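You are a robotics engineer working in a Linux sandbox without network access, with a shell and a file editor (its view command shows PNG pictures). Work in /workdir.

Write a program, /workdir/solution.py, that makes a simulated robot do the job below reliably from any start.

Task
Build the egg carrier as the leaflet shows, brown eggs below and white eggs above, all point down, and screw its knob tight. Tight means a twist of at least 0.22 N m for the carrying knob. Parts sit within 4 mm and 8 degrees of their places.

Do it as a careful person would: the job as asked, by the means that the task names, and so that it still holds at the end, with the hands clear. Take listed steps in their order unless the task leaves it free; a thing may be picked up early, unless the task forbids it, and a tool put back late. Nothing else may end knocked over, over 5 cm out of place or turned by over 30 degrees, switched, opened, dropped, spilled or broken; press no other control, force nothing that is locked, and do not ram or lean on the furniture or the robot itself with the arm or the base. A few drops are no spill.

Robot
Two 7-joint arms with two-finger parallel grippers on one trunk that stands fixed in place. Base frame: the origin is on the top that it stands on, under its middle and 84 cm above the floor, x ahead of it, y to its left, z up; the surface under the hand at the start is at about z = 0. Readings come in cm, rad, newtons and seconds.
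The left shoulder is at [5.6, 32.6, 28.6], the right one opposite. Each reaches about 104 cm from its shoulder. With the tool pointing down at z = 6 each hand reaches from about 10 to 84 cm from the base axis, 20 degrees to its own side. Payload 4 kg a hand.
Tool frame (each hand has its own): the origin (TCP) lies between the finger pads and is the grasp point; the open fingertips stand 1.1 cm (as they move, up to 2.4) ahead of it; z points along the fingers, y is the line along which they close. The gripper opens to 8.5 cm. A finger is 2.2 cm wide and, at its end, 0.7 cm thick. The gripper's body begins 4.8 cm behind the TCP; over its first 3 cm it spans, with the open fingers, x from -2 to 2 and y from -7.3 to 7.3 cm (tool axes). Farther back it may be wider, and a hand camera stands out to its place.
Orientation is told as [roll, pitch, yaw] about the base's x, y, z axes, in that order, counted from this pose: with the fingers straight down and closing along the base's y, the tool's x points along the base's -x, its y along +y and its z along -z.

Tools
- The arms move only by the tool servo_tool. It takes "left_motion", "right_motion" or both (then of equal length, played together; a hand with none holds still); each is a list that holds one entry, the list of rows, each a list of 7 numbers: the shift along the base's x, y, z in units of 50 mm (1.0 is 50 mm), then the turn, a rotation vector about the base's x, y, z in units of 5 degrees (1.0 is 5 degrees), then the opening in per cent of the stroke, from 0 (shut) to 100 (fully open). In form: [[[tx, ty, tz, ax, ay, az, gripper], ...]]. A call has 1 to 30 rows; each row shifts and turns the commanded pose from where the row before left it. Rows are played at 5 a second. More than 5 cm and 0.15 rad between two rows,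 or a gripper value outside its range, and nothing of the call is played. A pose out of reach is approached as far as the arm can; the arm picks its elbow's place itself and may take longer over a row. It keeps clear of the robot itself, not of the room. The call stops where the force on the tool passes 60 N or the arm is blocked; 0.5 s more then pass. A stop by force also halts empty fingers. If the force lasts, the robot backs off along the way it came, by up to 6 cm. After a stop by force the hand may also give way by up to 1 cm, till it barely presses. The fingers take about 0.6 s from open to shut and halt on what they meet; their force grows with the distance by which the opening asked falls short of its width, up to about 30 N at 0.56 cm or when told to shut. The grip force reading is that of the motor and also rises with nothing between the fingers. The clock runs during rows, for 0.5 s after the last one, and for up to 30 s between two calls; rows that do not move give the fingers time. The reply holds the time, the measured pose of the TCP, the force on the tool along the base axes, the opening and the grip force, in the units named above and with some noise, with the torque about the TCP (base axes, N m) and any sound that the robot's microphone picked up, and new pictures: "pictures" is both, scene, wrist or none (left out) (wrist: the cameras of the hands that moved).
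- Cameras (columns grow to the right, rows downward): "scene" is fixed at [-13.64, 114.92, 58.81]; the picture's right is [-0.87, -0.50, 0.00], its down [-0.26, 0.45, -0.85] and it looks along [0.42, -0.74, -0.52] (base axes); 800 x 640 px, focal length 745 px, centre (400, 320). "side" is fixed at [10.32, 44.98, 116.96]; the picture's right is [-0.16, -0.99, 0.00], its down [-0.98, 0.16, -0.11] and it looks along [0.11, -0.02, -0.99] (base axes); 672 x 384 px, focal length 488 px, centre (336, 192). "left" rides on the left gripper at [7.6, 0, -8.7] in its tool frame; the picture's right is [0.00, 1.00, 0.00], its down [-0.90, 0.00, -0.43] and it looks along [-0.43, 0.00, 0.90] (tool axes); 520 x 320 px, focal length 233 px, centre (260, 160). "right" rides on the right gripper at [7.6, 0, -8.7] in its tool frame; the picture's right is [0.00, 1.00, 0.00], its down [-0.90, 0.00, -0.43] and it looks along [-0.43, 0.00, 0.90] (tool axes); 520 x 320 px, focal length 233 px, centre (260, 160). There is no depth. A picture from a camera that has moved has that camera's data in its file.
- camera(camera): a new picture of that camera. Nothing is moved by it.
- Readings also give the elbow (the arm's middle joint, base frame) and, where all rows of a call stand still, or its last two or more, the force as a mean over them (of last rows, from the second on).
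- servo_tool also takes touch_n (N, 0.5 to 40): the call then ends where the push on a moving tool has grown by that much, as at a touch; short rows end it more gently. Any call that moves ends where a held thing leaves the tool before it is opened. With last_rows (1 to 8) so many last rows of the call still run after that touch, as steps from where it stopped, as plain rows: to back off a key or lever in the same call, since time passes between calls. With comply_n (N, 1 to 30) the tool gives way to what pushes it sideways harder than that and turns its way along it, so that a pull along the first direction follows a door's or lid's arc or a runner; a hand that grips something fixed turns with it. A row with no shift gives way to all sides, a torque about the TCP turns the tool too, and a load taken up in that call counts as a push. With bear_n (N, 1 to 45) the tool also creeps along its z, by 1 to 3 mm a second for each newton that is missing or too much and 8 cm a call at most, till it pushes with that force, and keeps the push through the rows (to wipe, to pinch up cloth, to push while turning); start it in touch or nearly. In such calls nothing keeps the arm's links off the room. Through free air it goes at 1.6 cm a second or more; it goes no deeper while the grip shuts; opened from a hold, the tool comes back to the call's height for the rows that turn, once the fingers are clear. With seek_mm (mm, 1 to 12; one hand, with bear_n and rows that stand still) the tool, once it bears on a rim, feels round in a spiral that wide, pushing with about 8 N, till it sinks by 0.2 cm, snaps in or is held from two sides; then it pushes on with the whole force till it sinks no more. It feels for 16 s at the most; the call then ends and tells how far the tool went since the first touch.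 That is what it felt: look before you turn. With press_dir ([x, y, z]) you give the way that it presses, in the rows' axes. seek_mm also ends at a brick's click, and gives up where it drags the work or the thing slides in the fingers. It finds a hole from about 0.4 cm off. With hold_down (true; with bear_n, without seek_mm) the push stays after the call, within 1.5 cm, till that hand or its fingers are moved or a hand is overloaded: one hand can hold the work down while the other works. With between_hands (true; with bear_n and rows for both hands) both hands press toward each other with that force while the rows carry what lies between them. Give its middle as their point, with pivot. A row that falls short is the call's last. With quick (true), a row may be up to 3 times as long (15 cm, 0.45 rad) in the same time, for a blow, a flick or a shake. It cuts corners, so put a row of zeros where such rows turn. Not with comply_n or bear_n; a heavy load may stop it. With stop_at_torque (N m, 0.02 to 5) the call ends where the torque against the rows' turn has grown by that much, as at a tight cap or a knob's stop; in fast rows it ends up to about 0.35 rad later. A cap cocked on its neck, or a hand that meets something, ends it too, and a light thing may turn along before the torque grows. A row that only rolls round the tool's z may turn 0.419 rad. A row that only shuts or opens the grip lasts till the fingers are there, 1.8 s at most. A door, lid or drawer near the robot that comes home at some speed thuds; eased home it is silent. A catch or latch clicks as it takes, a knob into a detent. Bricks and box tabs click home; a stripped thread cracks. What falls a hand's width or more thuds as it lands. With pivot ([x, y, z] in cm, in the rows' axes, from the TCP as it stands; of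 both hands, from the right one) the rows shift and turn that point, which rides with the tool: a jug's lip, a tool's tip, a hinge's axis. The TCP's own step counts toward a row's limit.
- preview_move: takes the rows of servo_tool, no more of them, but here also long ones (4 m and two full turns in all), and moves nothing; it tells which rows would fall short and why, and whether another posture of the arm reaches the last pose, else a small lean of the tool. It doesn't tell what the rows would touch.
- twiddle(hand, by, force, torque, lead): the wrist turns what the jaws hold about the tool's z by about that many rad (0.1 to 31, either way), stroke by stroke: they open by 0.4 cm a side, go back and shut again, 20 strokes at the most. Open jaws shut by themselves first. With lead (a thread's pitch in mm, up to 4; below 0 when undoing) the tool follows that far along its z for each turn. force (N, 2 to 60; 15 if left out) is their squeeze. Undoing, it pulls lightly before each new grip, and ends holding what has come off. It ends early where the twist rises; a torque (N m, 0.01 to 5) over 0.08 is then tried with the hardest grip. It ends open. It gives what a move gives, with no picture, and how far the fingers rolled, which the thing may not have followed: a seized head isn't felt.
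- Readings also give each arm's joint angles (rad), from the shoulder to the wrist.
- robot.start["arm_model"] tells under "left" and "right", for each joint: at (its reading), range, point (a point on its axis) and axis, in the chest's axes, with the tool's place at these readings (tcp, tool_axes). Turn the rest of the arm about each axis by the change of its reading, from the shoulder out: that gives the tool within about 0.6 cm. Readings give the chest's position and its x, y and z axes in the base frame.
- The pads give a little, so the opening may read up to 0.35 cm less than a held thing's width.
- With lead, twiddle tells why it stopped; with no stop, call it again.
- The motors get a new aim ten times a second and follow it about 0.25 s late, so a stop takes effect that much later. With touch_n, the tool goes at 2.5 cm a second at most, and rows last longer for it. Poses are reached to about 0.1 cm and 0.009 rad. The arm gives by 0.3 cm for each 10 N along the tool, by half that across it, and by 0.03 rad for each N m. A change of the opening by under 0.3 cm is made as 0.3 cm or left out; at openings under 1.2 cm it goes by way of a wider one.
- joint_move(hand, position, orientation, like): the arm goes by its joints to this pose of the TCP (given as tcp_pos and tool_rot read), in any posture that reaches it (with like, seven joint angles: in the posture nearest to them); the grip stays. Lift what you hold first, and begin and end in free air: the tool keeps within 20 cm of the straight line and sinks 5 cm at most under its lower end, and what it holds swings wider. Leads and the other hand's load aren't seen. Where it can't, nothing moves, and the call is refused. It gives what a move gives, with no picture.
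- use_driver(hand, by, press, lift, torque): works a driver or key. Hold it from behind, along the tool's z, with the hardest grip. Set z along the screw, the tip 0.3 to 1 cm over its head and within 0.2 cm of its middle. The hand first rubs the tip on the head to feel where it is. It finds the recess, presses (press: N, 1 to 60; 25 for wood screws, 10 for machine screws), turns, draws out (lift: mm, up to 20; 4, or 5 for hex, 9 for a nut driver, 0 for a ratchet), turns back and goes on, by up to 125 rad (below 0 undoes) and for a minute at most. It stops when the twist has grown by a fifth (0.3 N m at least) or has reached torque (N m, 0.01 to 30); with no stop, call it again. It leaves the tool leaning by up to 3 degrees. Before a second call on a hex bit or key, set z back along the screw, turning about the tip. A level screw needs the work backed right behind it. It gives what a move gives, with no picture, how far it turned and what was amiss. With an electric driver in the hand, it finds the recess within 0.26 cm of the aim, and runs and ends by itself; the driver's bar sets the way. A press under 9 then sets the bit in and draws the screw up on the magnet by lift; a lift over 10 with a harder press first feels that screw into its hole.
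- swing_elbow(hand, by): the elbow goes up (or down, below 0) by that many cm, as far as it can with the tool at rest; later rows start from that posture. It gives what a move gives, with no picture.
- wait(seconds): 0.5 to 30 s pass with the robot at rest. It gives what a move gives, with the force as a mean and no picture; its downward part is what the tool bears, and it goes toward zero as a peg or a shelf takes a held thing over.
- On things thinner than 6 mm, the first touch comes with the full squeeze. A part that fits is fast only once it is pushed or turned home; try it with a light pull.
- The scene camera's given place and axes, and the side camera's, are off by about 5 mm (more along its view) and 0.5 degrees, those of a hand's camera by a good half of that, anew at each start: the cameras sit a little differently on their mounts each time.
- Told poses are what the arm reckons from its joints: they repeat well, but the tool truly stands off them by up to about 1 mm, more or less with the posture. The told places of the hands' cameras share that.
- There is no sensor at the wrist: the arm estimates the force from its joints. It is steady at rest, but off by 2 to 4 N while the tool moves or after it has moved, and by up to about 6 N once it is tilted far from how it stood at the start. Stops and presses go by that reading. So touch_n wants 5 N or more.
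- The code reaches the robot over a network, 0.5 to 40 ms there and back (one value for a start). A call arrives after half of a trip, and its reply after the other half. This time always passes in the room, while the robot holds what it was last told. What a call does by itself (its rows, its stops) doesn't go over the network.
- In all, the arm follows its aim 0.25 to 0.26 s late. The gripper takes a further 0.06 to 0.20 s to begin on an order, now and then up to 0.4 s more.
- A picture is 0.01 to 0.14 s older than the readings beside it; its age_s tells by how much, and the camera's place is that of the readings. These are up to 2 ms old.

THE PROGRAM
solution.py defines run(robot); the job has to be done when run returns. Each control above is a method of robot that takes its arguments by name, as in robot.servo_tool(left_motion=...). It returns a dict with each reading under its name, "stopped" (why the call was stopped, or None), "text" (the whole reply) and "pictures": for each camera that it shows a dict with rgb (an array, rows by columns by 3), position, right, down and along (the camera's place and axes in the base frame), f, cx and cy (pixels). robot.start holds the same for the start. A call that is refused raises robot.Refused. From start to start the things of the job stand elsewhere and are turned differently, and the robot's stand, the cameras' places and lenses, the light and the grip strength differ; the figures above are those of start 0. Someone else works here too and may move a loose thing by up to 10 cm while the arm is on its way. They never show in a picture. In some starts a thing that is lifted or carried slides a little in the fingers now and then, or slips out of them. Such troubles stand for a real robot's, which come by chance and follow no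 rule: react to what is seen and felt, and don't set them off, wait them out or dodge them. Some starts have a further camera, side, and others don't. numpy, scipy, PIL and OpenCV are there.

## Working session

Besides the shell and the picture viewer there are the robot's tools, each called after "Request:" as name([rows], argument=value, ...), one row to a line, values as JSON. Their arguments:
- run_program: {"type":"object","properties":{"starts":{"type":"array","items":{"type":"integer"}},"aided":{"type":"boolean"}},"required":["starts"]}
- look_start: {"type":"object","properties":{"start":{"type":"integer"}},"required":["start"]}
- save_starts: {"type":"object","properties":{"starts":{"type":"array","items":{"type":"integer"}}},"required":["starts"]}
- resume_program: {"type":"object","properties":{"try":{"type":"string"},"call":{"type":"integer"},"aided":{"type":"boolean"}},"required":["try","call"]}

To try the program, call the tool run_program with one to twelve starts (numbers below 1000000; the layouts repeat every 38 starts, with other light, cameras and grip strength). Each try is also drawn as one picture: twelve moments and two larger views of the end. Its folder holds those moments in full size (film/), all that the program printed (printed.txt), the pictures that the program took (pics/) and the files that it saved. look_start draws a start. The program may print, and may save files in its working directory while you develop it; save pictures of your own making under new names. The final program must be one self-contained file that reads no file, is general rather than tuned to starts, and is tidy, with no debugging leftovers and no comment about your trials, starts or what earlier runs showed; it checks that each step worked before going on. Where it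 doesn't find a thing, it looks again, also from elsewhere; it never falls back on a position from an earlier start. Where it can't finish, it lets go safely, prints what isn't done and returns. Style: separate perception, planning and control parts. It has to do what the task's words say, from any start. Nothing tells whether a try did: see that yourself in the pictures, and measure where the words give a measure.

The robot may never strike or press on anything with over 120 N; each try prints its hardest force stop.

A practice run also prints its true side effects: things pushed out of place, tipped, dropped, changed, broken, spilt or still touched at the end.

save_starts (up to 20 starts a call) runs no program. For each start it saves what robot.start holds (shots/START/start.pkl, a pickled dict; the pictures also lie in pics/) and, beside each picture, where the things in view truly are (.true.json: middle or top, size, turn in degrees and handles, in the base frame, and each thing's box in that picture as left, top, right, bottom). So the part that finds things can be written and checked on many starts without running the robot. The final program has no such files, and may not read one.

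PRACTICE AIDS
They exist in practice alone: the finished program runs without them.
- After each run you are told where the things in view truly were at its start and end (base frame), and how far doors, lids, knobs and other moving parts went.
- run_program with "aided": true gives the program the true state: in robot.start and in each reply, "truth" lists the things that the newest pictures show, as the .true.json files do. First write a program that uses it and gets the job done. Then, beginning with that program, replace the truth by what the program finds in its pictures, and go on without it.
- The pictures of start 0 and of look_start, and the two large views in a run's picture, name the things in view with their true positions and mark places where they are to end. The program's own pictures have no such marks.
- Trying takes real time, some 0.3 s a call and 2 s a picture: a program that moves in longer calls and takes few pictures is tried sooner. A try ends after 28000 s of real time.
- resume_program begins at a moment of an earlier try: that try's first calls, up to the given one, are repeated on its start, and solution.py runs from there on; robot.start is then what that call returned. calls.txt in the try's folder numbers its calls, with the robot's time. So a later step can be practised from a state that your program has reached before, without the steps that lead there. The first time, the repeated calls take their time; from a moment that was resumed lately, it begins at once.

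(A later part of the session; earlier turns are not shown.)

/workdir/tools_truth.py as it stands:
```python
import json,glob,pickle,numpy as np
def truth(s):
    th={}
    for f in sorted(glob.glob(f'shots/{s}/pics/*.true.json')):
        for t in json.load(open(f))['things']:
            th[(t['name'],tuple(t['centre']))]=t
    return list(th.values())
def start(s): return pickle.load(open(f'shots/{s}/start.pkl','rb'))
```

View /workdir/view/td0.png

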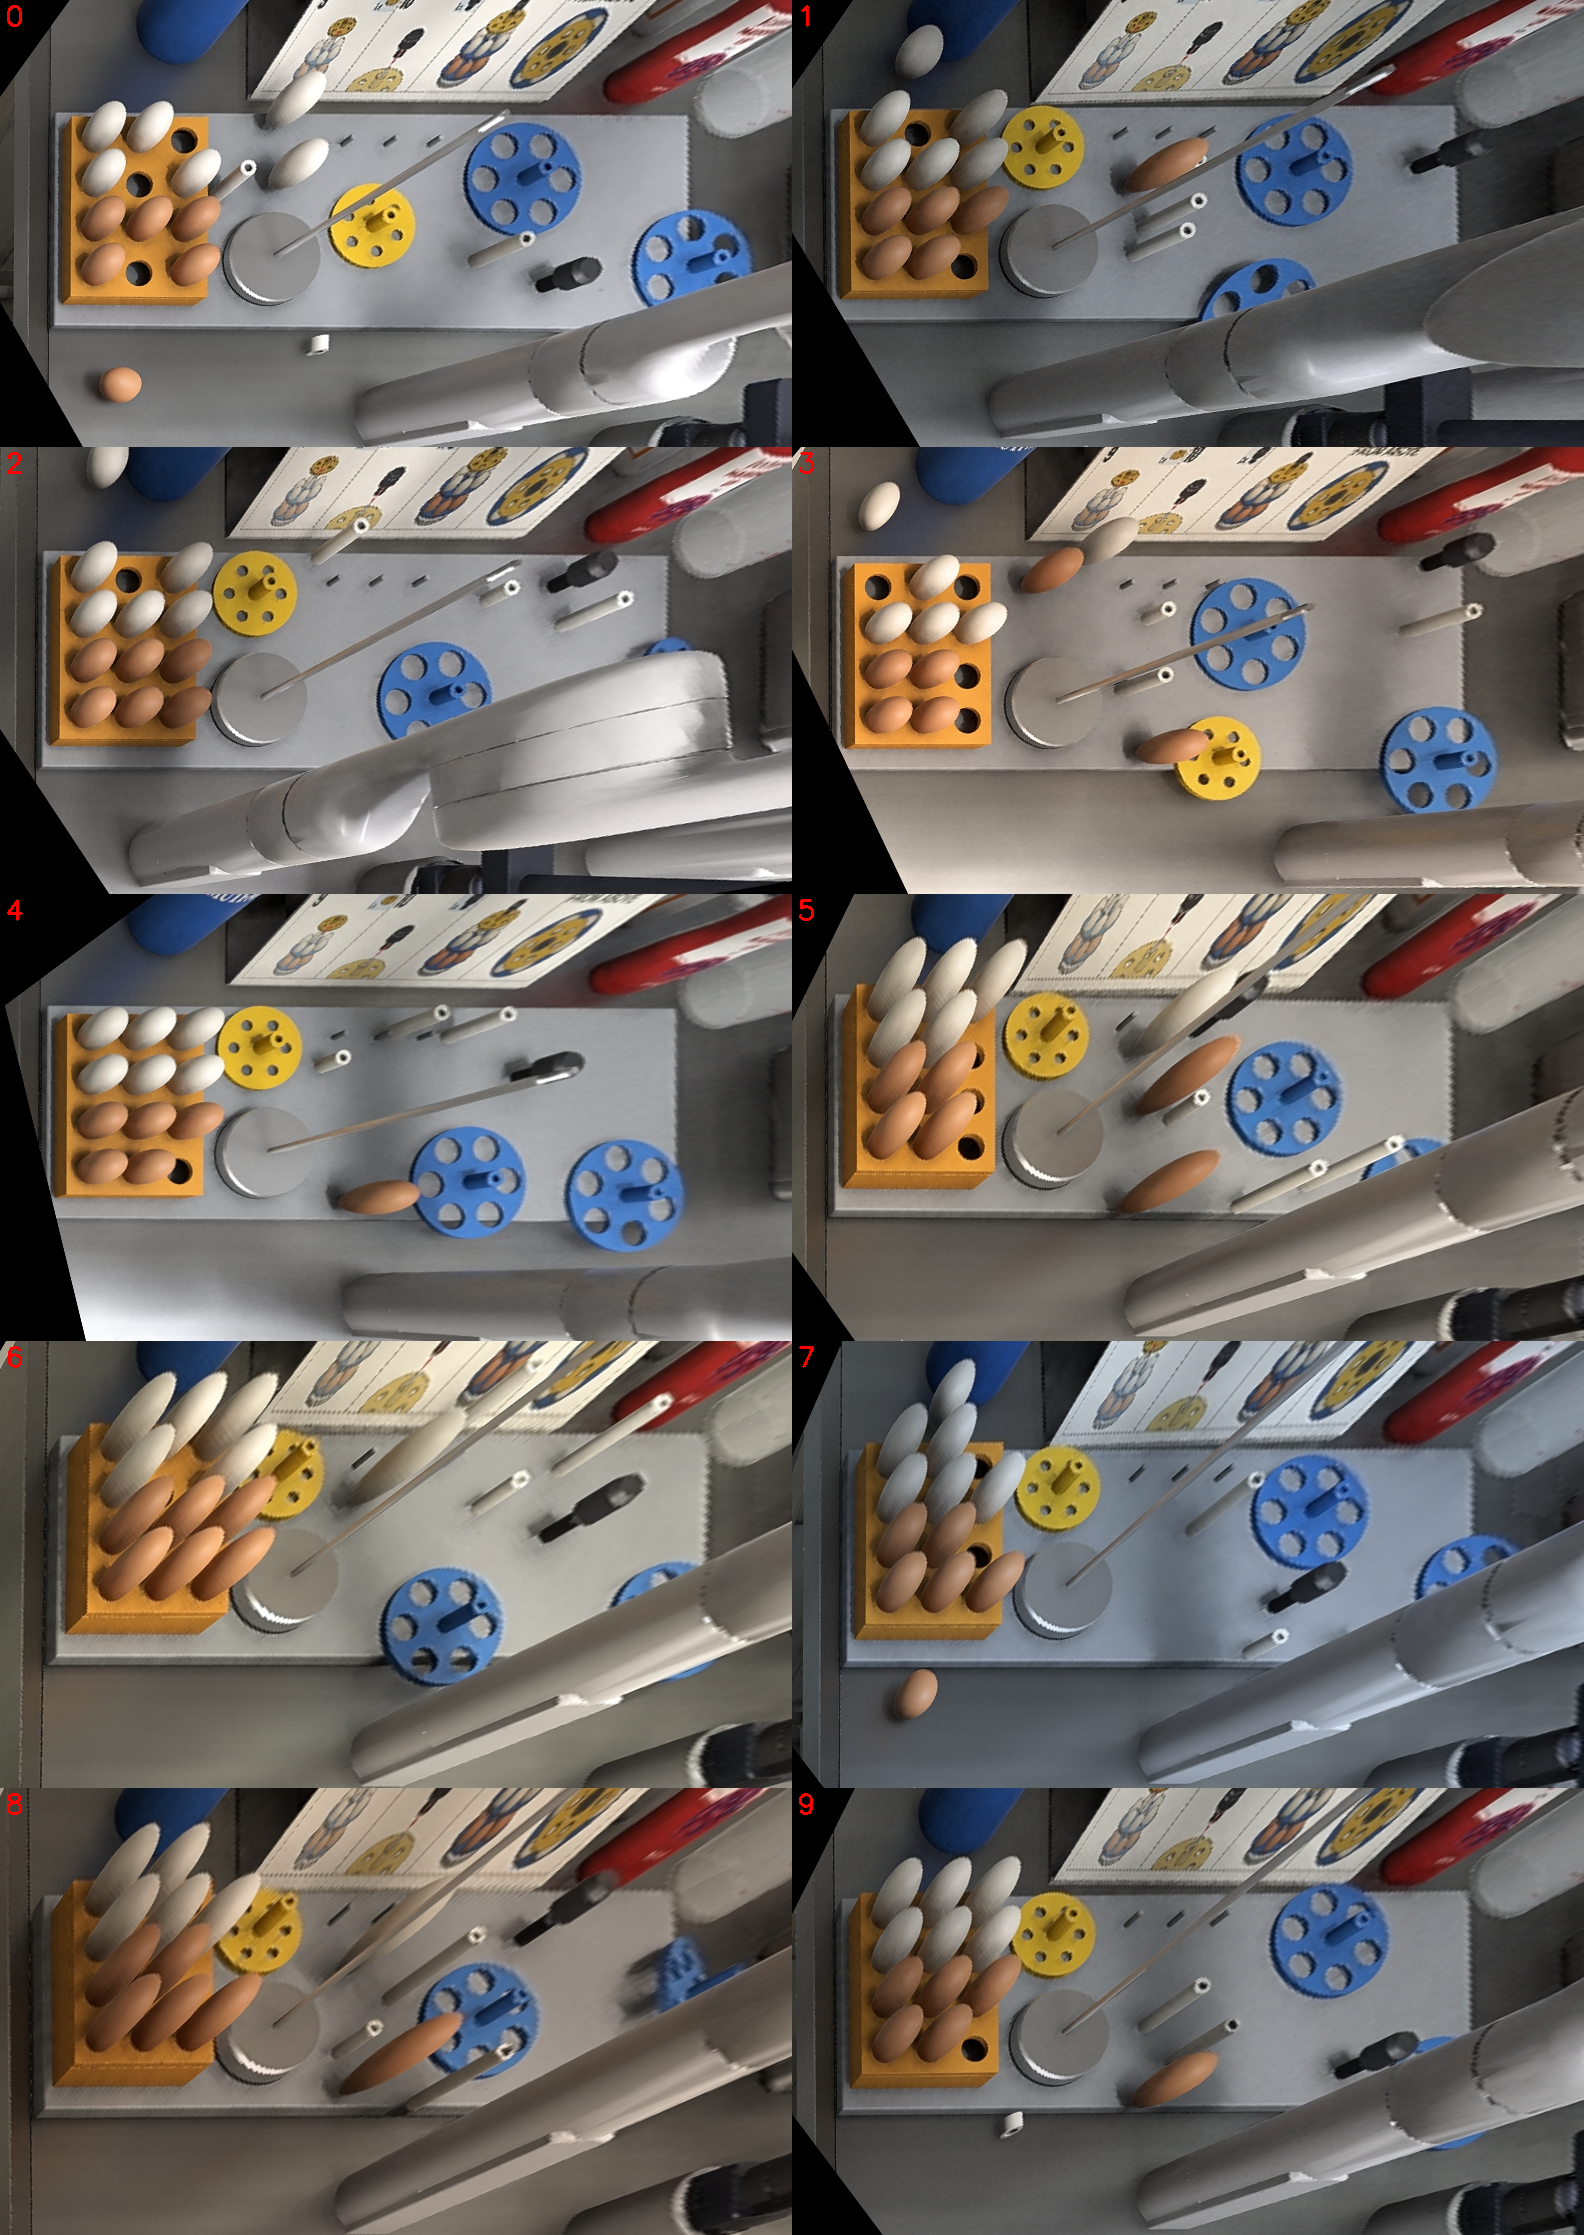

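View /workdir/view/td10.png

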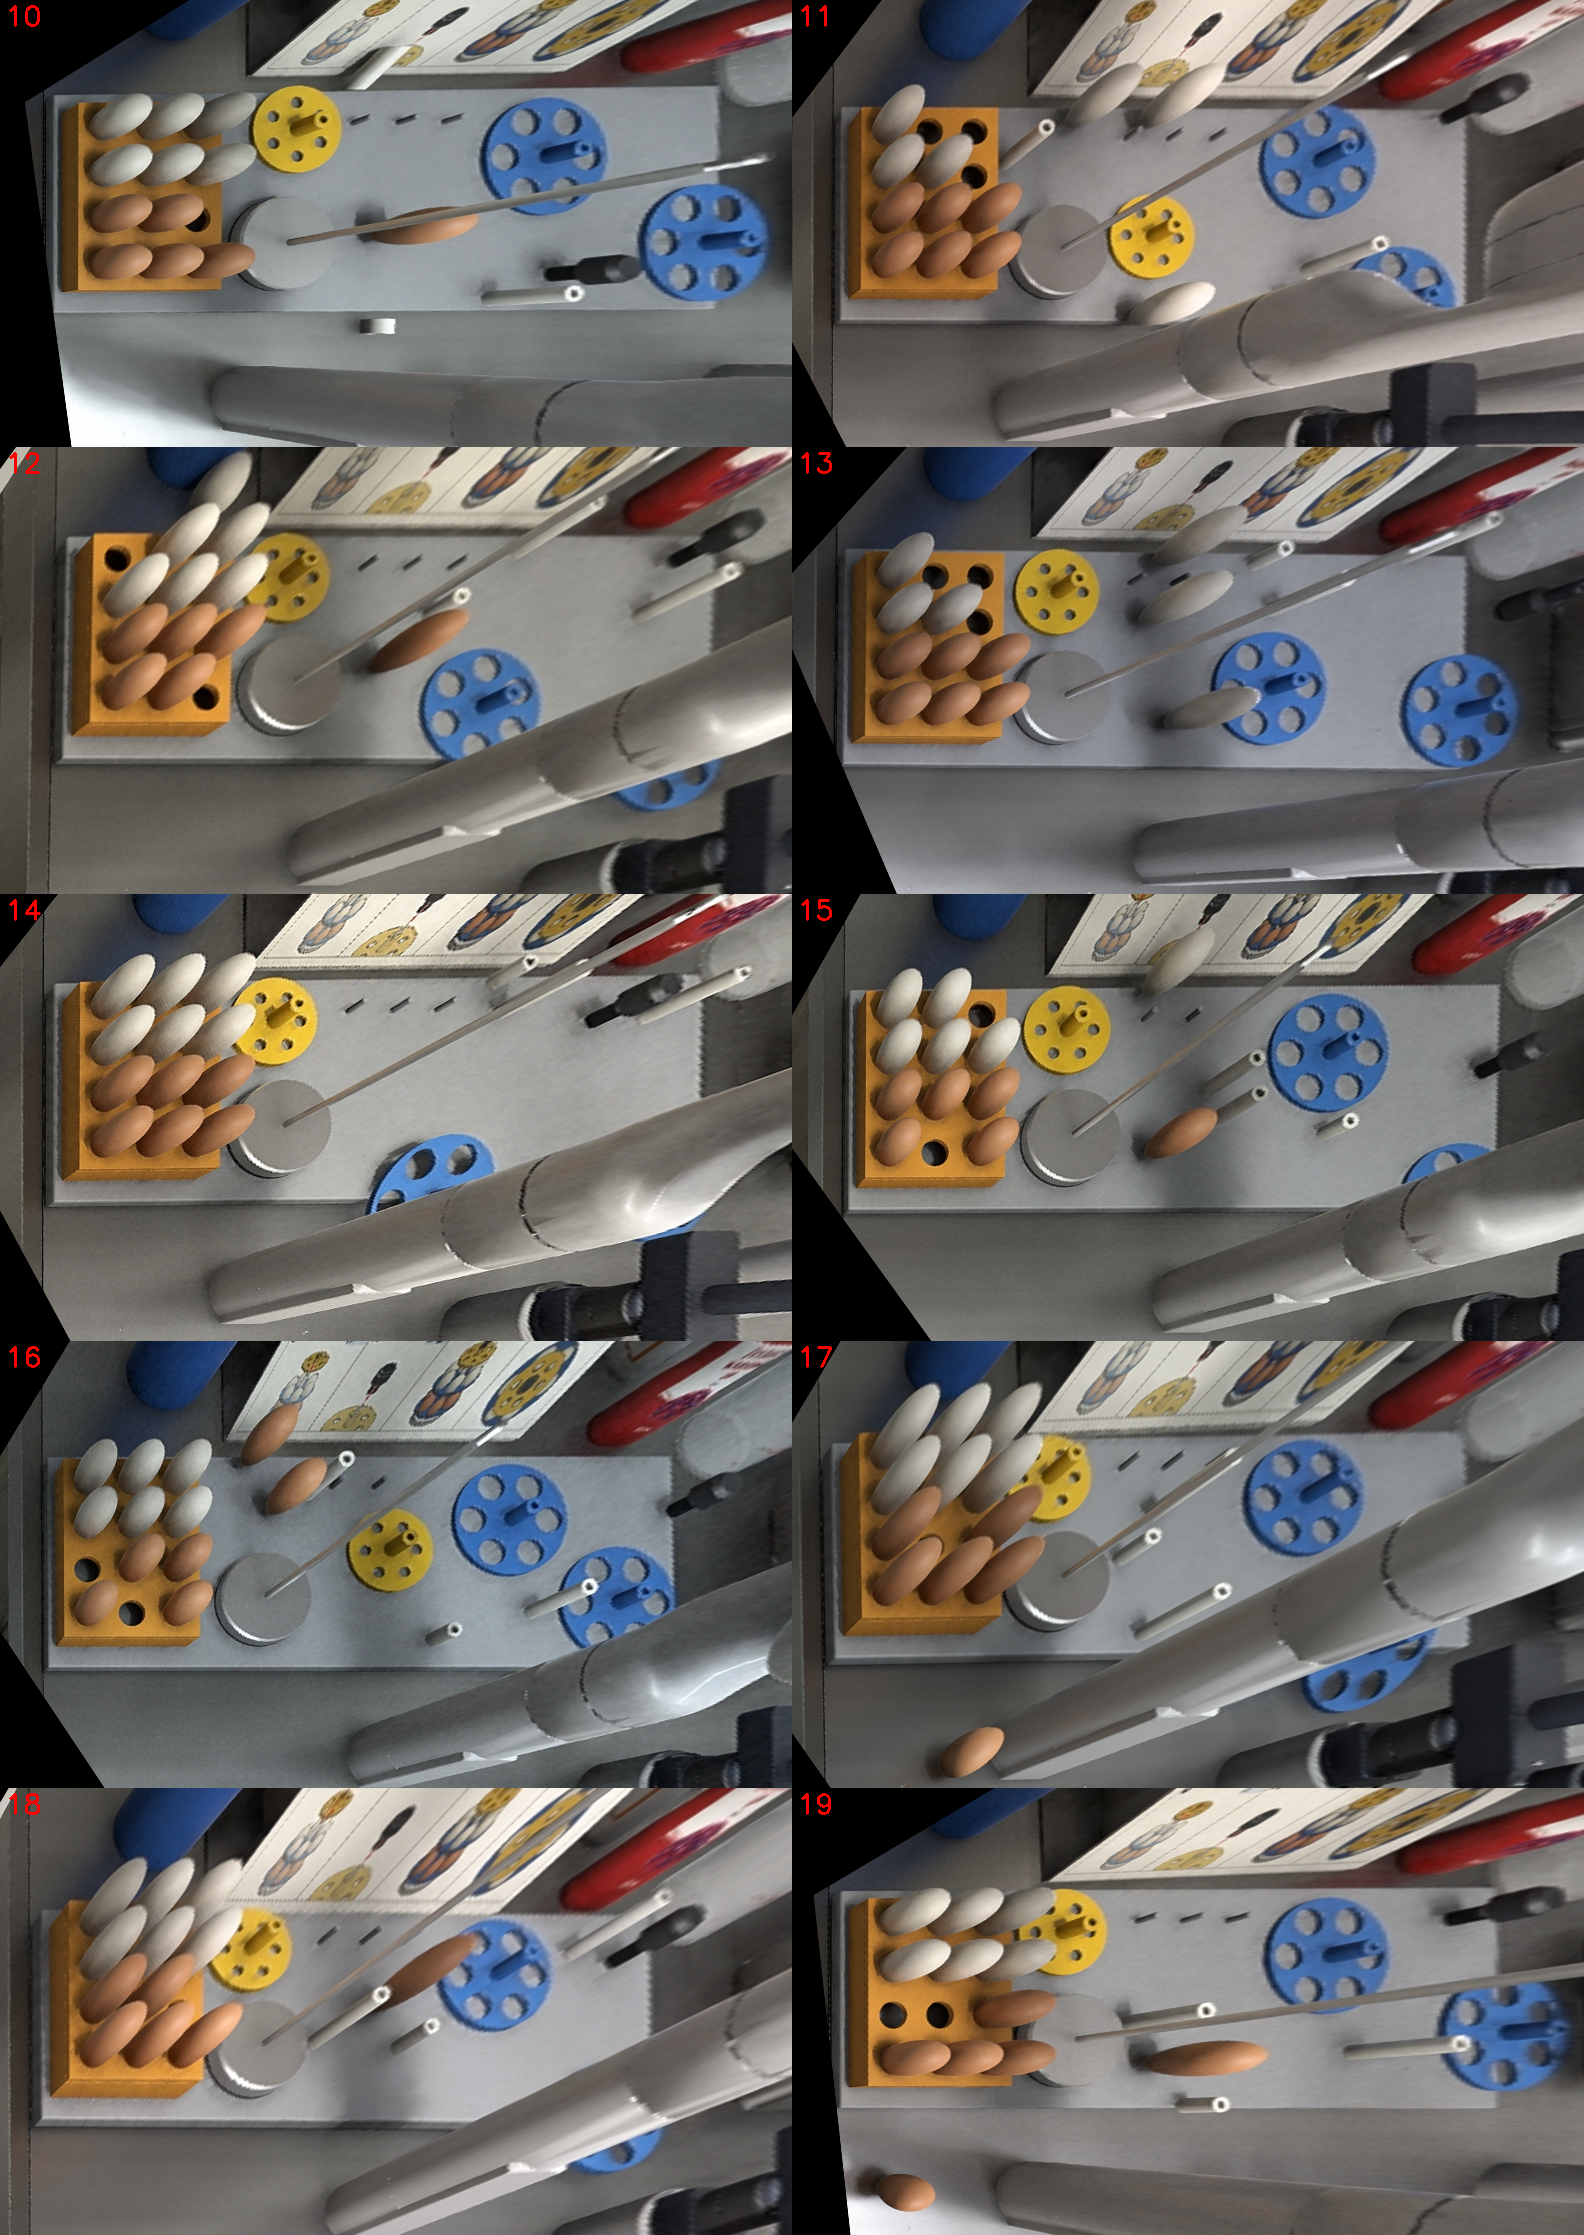

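View /workdir/view/td20.png

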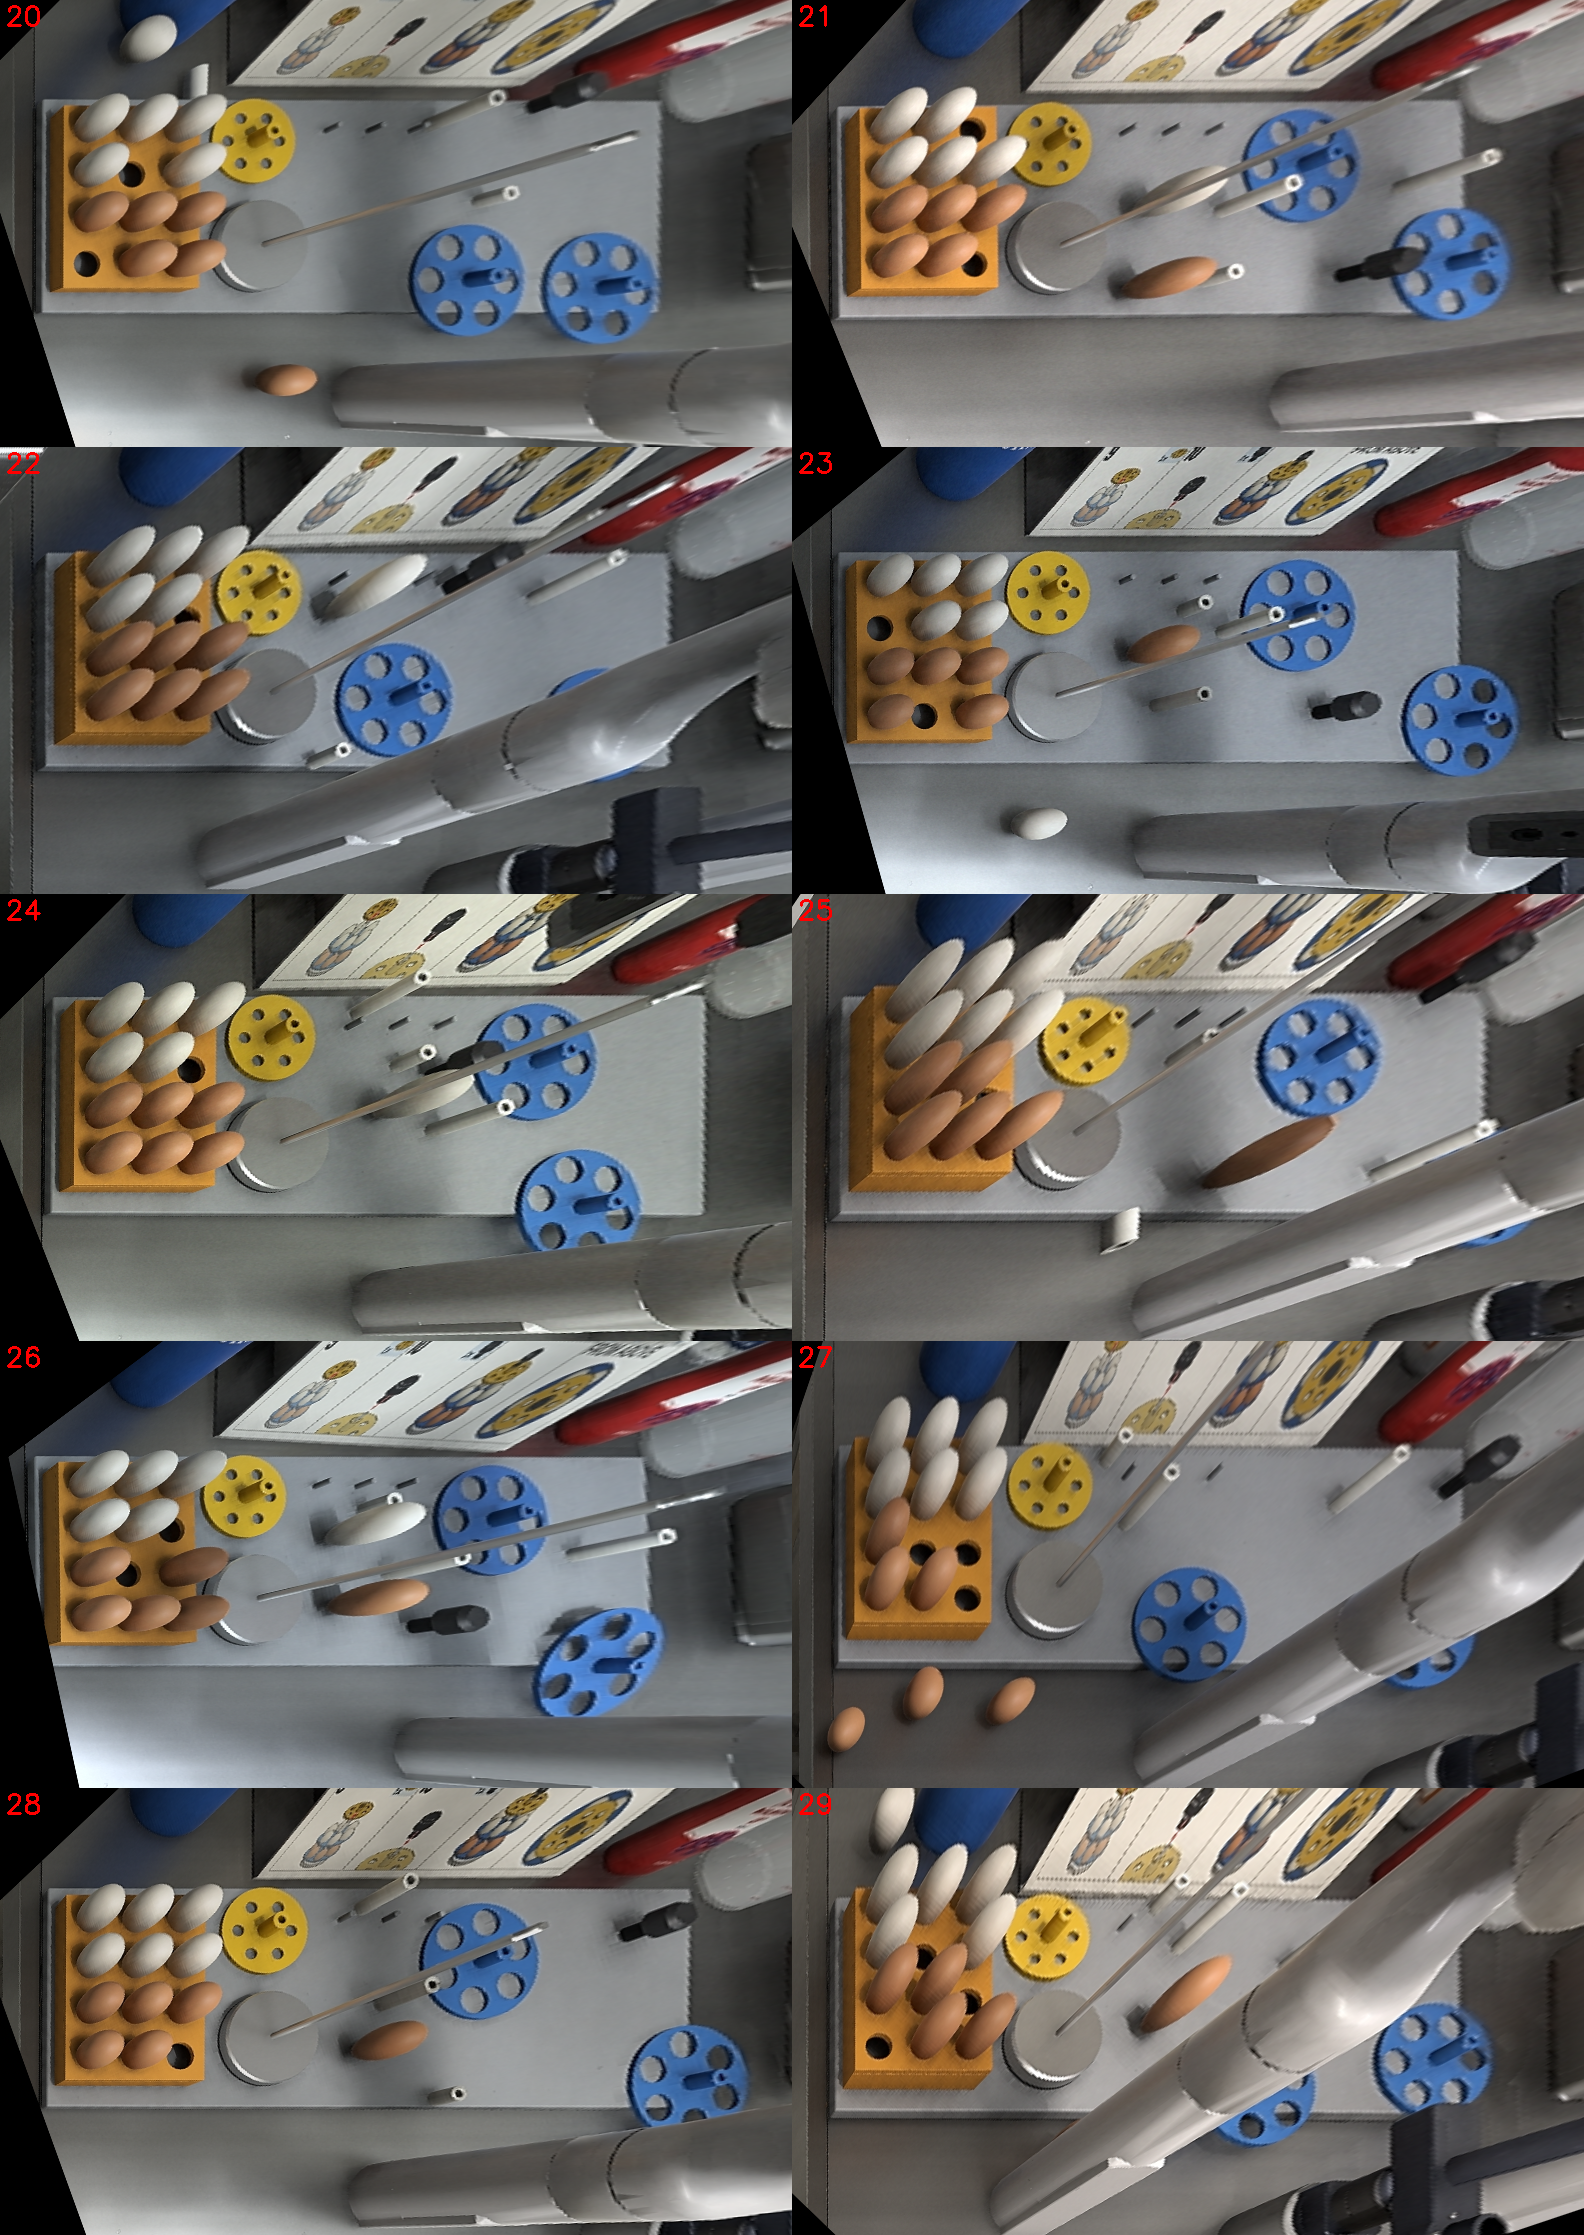

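View /workdir/view/td30.png

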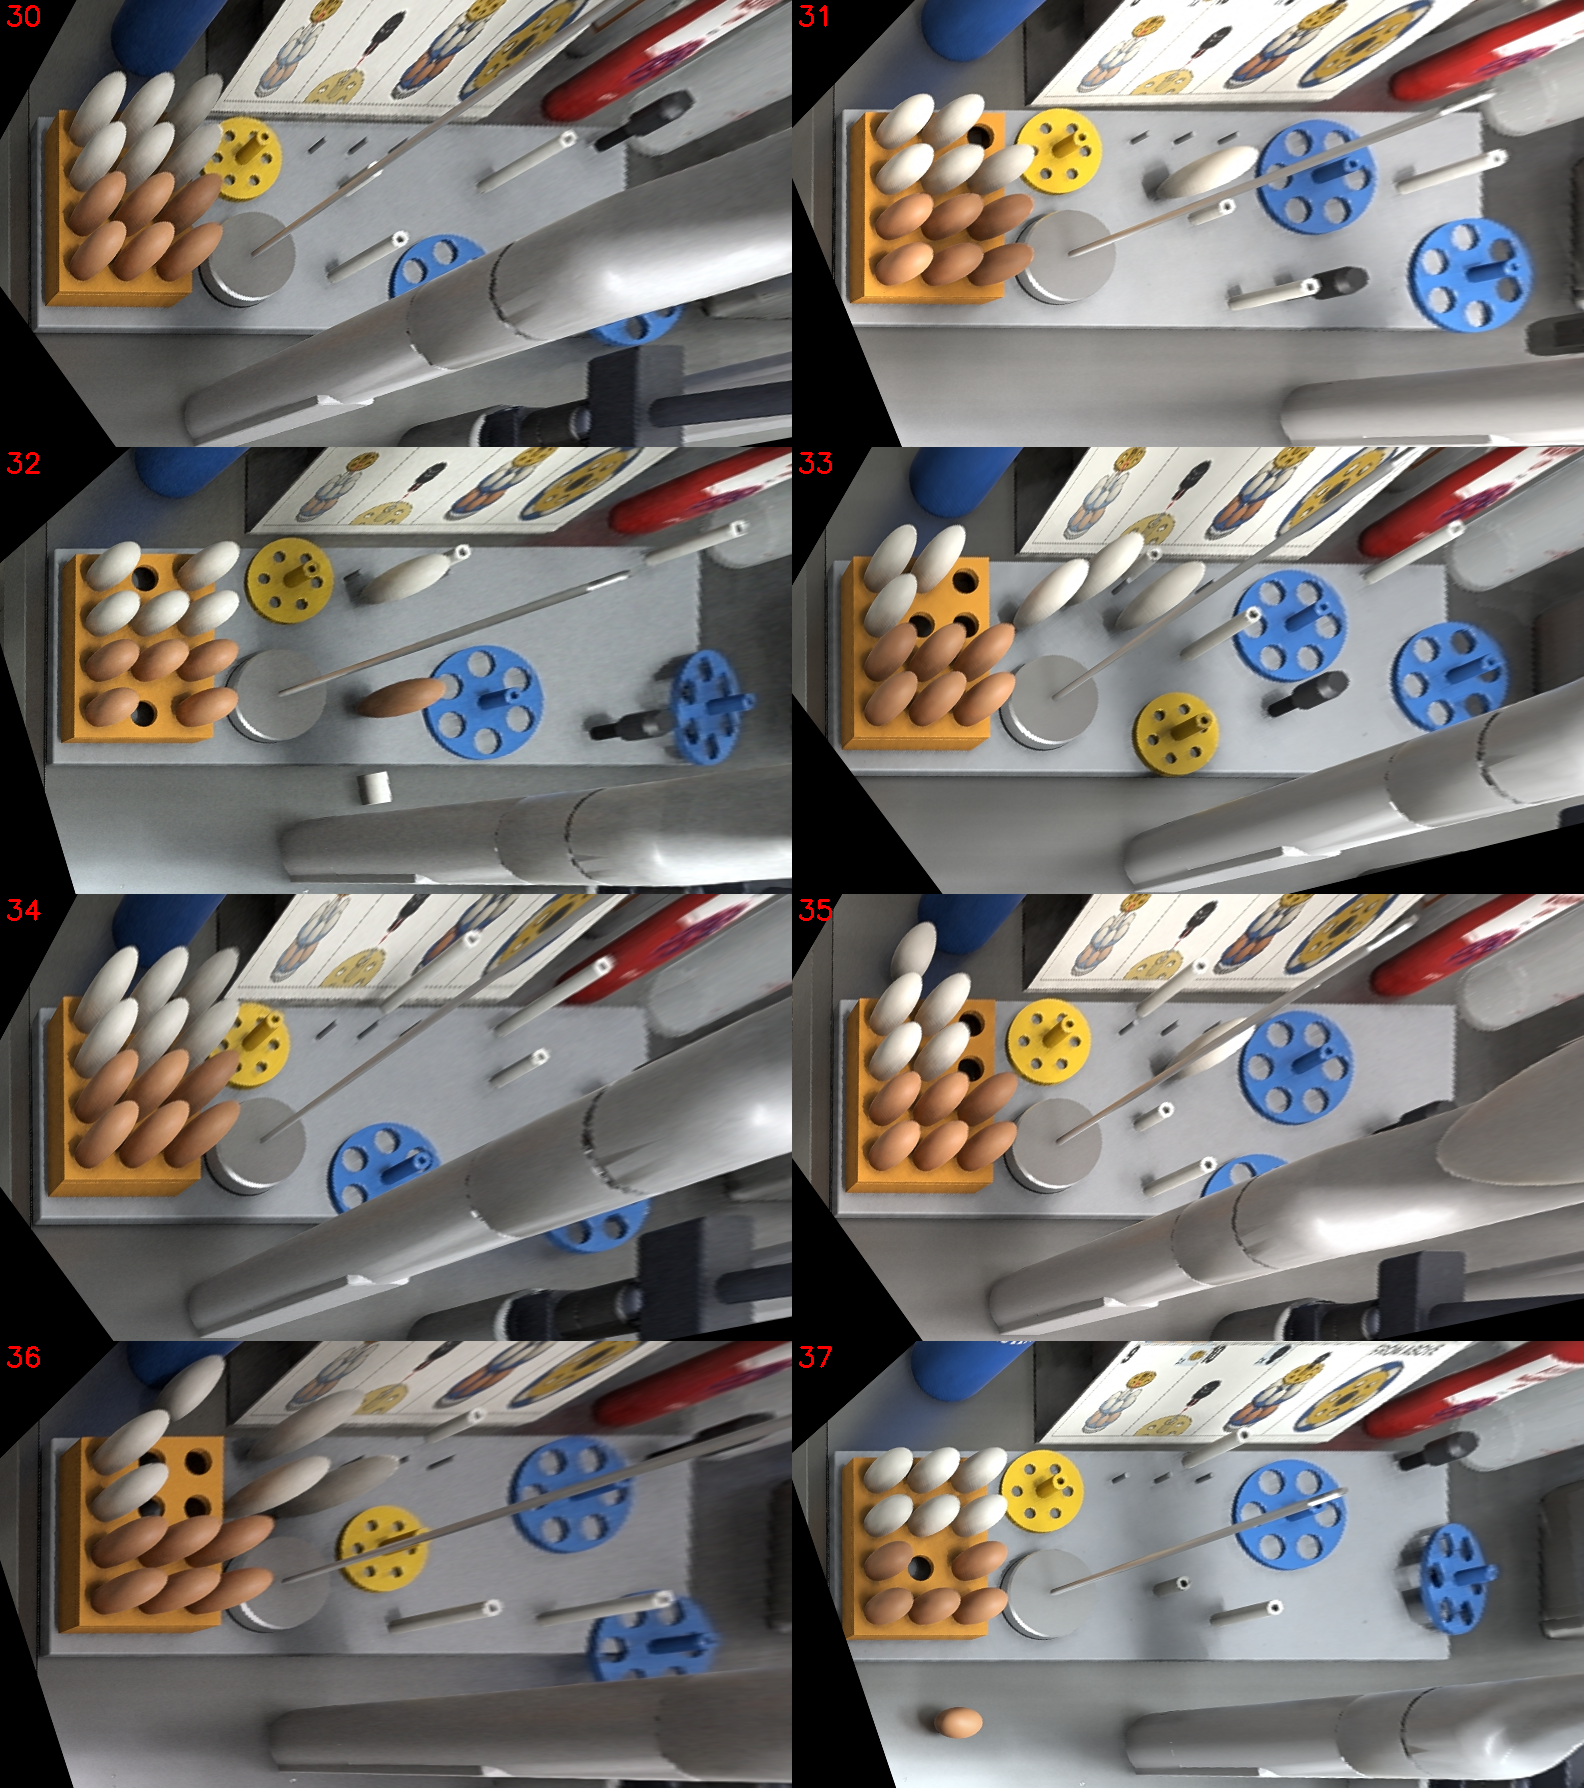

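```bash
cd /workdir && python -c "
from tools_truth import *
s=start(0)
for k in ('left','right'):
    print(k,s['arm_model'][k]['range'])
print(s.keys())
for i in (1,2,3,5,8,17): print(i,start(i)['left_joint angles'],start(i)['right_joint angles'],start(i)['left_tcp_pos'],start(i)['right_tcp_pos'])
"; cat meas.py; python meas2.py 2>&1 | tail -22
```

```text
left [[-3.05433, 3.05433], [-2.19911, 2.19911], [-3.05433, 3.05433], [0.03491, 2.53073], [-3.05433, 3.05433], [-2.04204, 2.04204], [-3.05433, 3.05433]]
right [[-3.05433, 3.05433], [-2.19911, 2.19911], [-3.05433, 3.05433], [0.03491, 2.53073], [-3.05433, 3.05433], [-2.04204, 2.04204], [-3.05433, 3.05433]]
dict_keys(['stopped', 'text', 'time_s', 'left_tcp_pos', 'left_tool_rot', 'left_force', 'left_torque', 'left_gripper_width', 'left_gripper_force', 'left_joint angles', 'left_elbow', 'right_tcp_pos', 'right_tool_rot', 'right_force', 'right_torque', 'right_gripper_width', 'right_gripper_force', 'right_joint angles', 'right_elbow', 'chest position', 'chest axes', 'pictures', 'arm_model'])
1 [-0.389, -0.042, -0.056, 1.703, -0.002, 1.48, -2.806] [0.798, 0.382, -0.01, 1.47, 0.003, 1.29, 2.33] [33.93, 42.49, 36.83] [37.67, 0.23, 27.97]
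2 [-1.691, -0.351, -1.384, 1.728, -0.347, 1.485, -2.791] [0.752, 0.353, -0.042, 1.506, 0.016, 1.281, 2.347] [36.45, 28.05, 34.1] [37.61, -1.45, 28.2]
3 [-1.571, 0.077, -0.002, 1.602, 0.0, 1.463, -1.573] [0.817, 0.361, 0.014, 1.374, -0.005, 1.407, 2.339] [6.19, 67.5, 36.19] [37.61, 0.28, 31.89]
5 [-1.468, 0.412, -0.316, 1.403, 0.127, 1.346, -1.993] [0.866, 0.496, -0.035, 1.426, 0.017, 1.218, 2.241] [20.36, 77.36, 29.37] [37.2, 5.47, 23.85]
8 [-1.288, 0.082, 0.3, 1.58, -0.024, 1.485, -1.552] [0.864, 0.37, 0.065, 1.239, -0.023, 1.534, 2.337] [6.56, 67.94, 36.78] [37.62, 1.28, 35.69]
17 [-1.197, 0.382, 0.098, 1.374, -0.037, 1.388, -1.847] [0.895, 0.513, -0.009, 1.398, 0.003, 1.23, 2.234] [20.35, 77.44, 30.88] [37.06, 6.53, 23.84]
from tl import *
from scipy.optimize import least_squares
exec(open('src/a_head.py').read())
np.set_printoptions(precision=3,suppress=True,linewidth=160)
def cyl(eye,r,z0,z1,centre=(0,0),n=40,hole=False,sides=True,only=None):
    ring=circle(r,0,n,centre);out=circle(1,0,n);tan=np.cross(UP,out)
    e=eye[:2]-centre;facing=(out[:,:2]@e>r)!=hole
    top=facing!=(eye[2]>z1);bot=facing!=(eye[2]<z0)
    if only=='top': top[:]=True;bot[:]=False;sides=False
    P=[ring[top]+z1*UP,ring[bot]+z0*UP];T=[tan[top],tan[bot]]
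    rho=length(e)
    if sides and not hole and rho>r and z1-z0>1:
        for s in (-1,1):
            a=np.arctan2(e[1],e[0])+s*np.arccos(r/rho);z=np.linspace(z0,z1,int((z1-z0)/.3))[1:-1]
            P.append(np.stack([z*0+centre[0]+r*np.cos(a),z*0+centre[1]+r*np.sin(a),z],1));T.append(np.tile(UP,(len(z),1)))
    return np.vstack(P),np.vstack(T)
def eggline(eye,a,b,k,k2=0,n=48):
    t=np.linspace(0,np.pi,200);z=-a*np.cos(t);r=b*np.sin(t)*(1+k*z/a+k2*(z/a)**2)
    nz=-np.gradient(r);nr=np.gradient(z);m=np.hypot(nz,nr);nz/=m;nr/=m
    d=unit(eye);e=circle(1,0,n)@upright_to(d).T;s=np.full(n,2.4/length(eye))
    for _ in range(3):
        N=np.sqrt(1-s*s)[:,None]*e+s[:,None]*d
        P=unit(N*[1,1,0])*np.interp(N[:,2],nz,r)[:,None]+np.interp(N[:,2],nz,z)[:,None]*UP
        s=(P*N).sum(1)/length(eye)
    return P,unit(np.cross(N,eye-P))
def cam(c,m):
    A=np.stack([c['right'],c['down'],c['along']],1)
    B=A@turn(m[3:]);return dict(c,position=c['position']+A@m[:3],right=B[:,0],down=B[:,1],along=B[:,2])
def edges(img,uv,n,L):
    s=np.arange(-L,L+.01,.5);pts=(uv[:,None]+n[:,None]*s[None,:,None]-.5).astype(np.float32)
    I=cv2.remap(img,pts[...,0],pts[...,1],cv2.INTER_LINEAR,borderMode=cv2.BORDER_REPLICATE)
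    g=length(I[:,2:]-I[:,:-2]);s=s[1:-1]
    pk=(g[:,1:-1]>=g[:,2:])&(g[:,1:-1]>g[:,:-2])
    j=np.argmax(pk*g[:,1:-1]*np.exp(-(s[1:-1]/L*1.5)**2),1)+1;i=np.arange(len(j))
    a,b,c=g[i,j-1],g[i,j],g[i,j+1]
    return s[j]+.25*(a-c)/np.minimum(a-2*b+c,-1e-6),b*pk.any(1)
def free(uv):
    u,v=uv.T;return (u>3)&(u<517)&(v>3)&(v<317)&~((v>192)&(np.abs(u-260)>70))&(v<300)
def solve(pics,model,x0,prior,its=(6,4,3,2.5,2,2),draw=None):
    """model(x,cam,i)->list of (P,T) in world; x dict"""
    keys=list(x0);sizes=[np.size(x0[k]) for k in keys];v0=np.concatenate([np.ravel(x0[k]) for k in keys]).astype(float)
    sig=np.concatenate([np.broadcast_to(prior[k],(n,)) for k,n in zip(keys,sizes)])
    un=lambda v:{k:(a if len(a)>1 else a[0]) for k,a in zip(keys,np.split(v,np.cumsum(sizes)[:-1]))}
    imgs=[cv2.GaussianBlur(c['rgb'].astype(np.float32),(0,0),.6) for c in pics]
    v=v0.copy()
    def pts(v,eyes=None):
        x=un(v);o=[]
        for i,c in enumerate(pics):
            m=x['m'+c.get('side','')].copy()
            if 'd%d'%i in x: m=m+x['d%d'%i]
            c=cam(c,m);r=model(x,c,i,eyes[i] if eyes else None);o.append((c,r))
        return o
    for L in its:
        base=pts(v);eyes=[b[1][2] for b in base];rows=[];res=[];W=[];info=[]
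        for (c,(P,T,_)),img in zip(base,imgs):
            uv=proj(c,P);t=unit(proj(c,P+.01*T)-uv);n=np.stack([t[:,1],-t[:,0]],1)
            d,g=edges(img,uv,n,L);ok=free(uv)&(g>4)&((P-c['position'])@c['along']>1)
            info.append((uv,n,ok,d));res.append(d[ok]);W.append(np.minimum(g[ok]/15,1))
        res=np.concatenate(res);W=np.concatenate(W);J=[]
        for k in range(len(v)):
            h=sig[k]*1e-3;v2=v.copy();v2[k]+=h
            J.append(np.concatenate([((proj(c,r[0])-uv)*n).sum(1)[ok] for (c,r),(uv,n,ok,d) in zip(pts(v2,eyes),info)])/h)
        J=np.array(J).T;dv=np.zeros(len(v))
        for sc in (L/2,L/3,L/4,L/5):
            w=W/(1+((res-J@dv)/sc)**2)**2/.4**2
            H=J.T@(J*w[:,None])+np.diag(sig**-2.);dv=np.linalg.solve(H,J.T@(w*res)+(v0-v)/sig**2)
        v+=dv
    print('median res',np.median(np.abs(res-J@dv)),len(res));sd=un(np.sqrt(np.diag(np.linalg.inv(H))))
    x=un(v)
    for k in x: print(k,np.round(x[k],3),'+-',np.round(sd[k],3))
    if draw:
        ims=[]
        for c,(uv,n,ok,d) in zip(pics,info):
            im=cv2.resize(c['rgb'],None,fx=1.2,fy=1.2)
            for p,e in zip(uv[ok],d[ok]): cv2.circle(im,tuple((p*1.2).astype(int)),1,(0,255,0) if abs(e)<.7 else (255,0,0),-1)
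            ims.append(im)
        sheet(ims,3,draw)
    return x
b [26.969 51.467  5.998  1.211] +- [0.007 0.007 0.006 0.031]
rod [ 0.457  0.297 19.624] +- [0.002 0.002 0.033]
t [12.222  9.211  1.961  1.769] +- [0.007 0.008 0.024 0.004]
ed [2.12  0.105 0.071] +- [0.004 0.009 0.018]
ez 4.603 +- 0.026
d0 [ 0.003  0.01   0.012 -0.     0.     0.   ] +- [0.021 0.02  0.022 0.001 0.001 0.001]
d1 [ 0.036  0.004 -0.001 -0.    -0.    -0.001] +- [0.015 0.019 0.018 0.001 0.001 0.001]
d2 [ 0.026  0.03   0.018  0.001 -0.     0.   ] +- [0.012 0.013 0.016 0.    0.    0.   ]
d3 [0.016 0.02  0.004 0.    0.001 0.   ] +- [0.023 0.02  0.021 0.001 0.001 0.001]
d4 [ 0.032 -0.016  0.001 -0.    -0.    -0.   ] +- [0.016 0.018 0.019 0.001 0.001 0.001]
d5 [ 0.015  0.07   0.037 -0.002 -0.002  0.002] +- [0.014 0.015 0.018 0.001 0.001 0.001]
d6 [ 0.007  0.024 -0.011  0.     0.     0.   ] +- [0.015 0.015 0.018 0.001 0.001 0.001]
[21.969 12.673  4.552]
[25.409 13.433  4.6  ]
[22.012 12.682  3.237]
[25.428 13.437  3.223]
[22.785 12.853  2.79 ]
[24.6   13.254  2.771]
[22.784 12.853  1.531]
[24.63  13.261  1.481]
[22.464 12.782  4.971]
[24.89  13.318  5.018]
```

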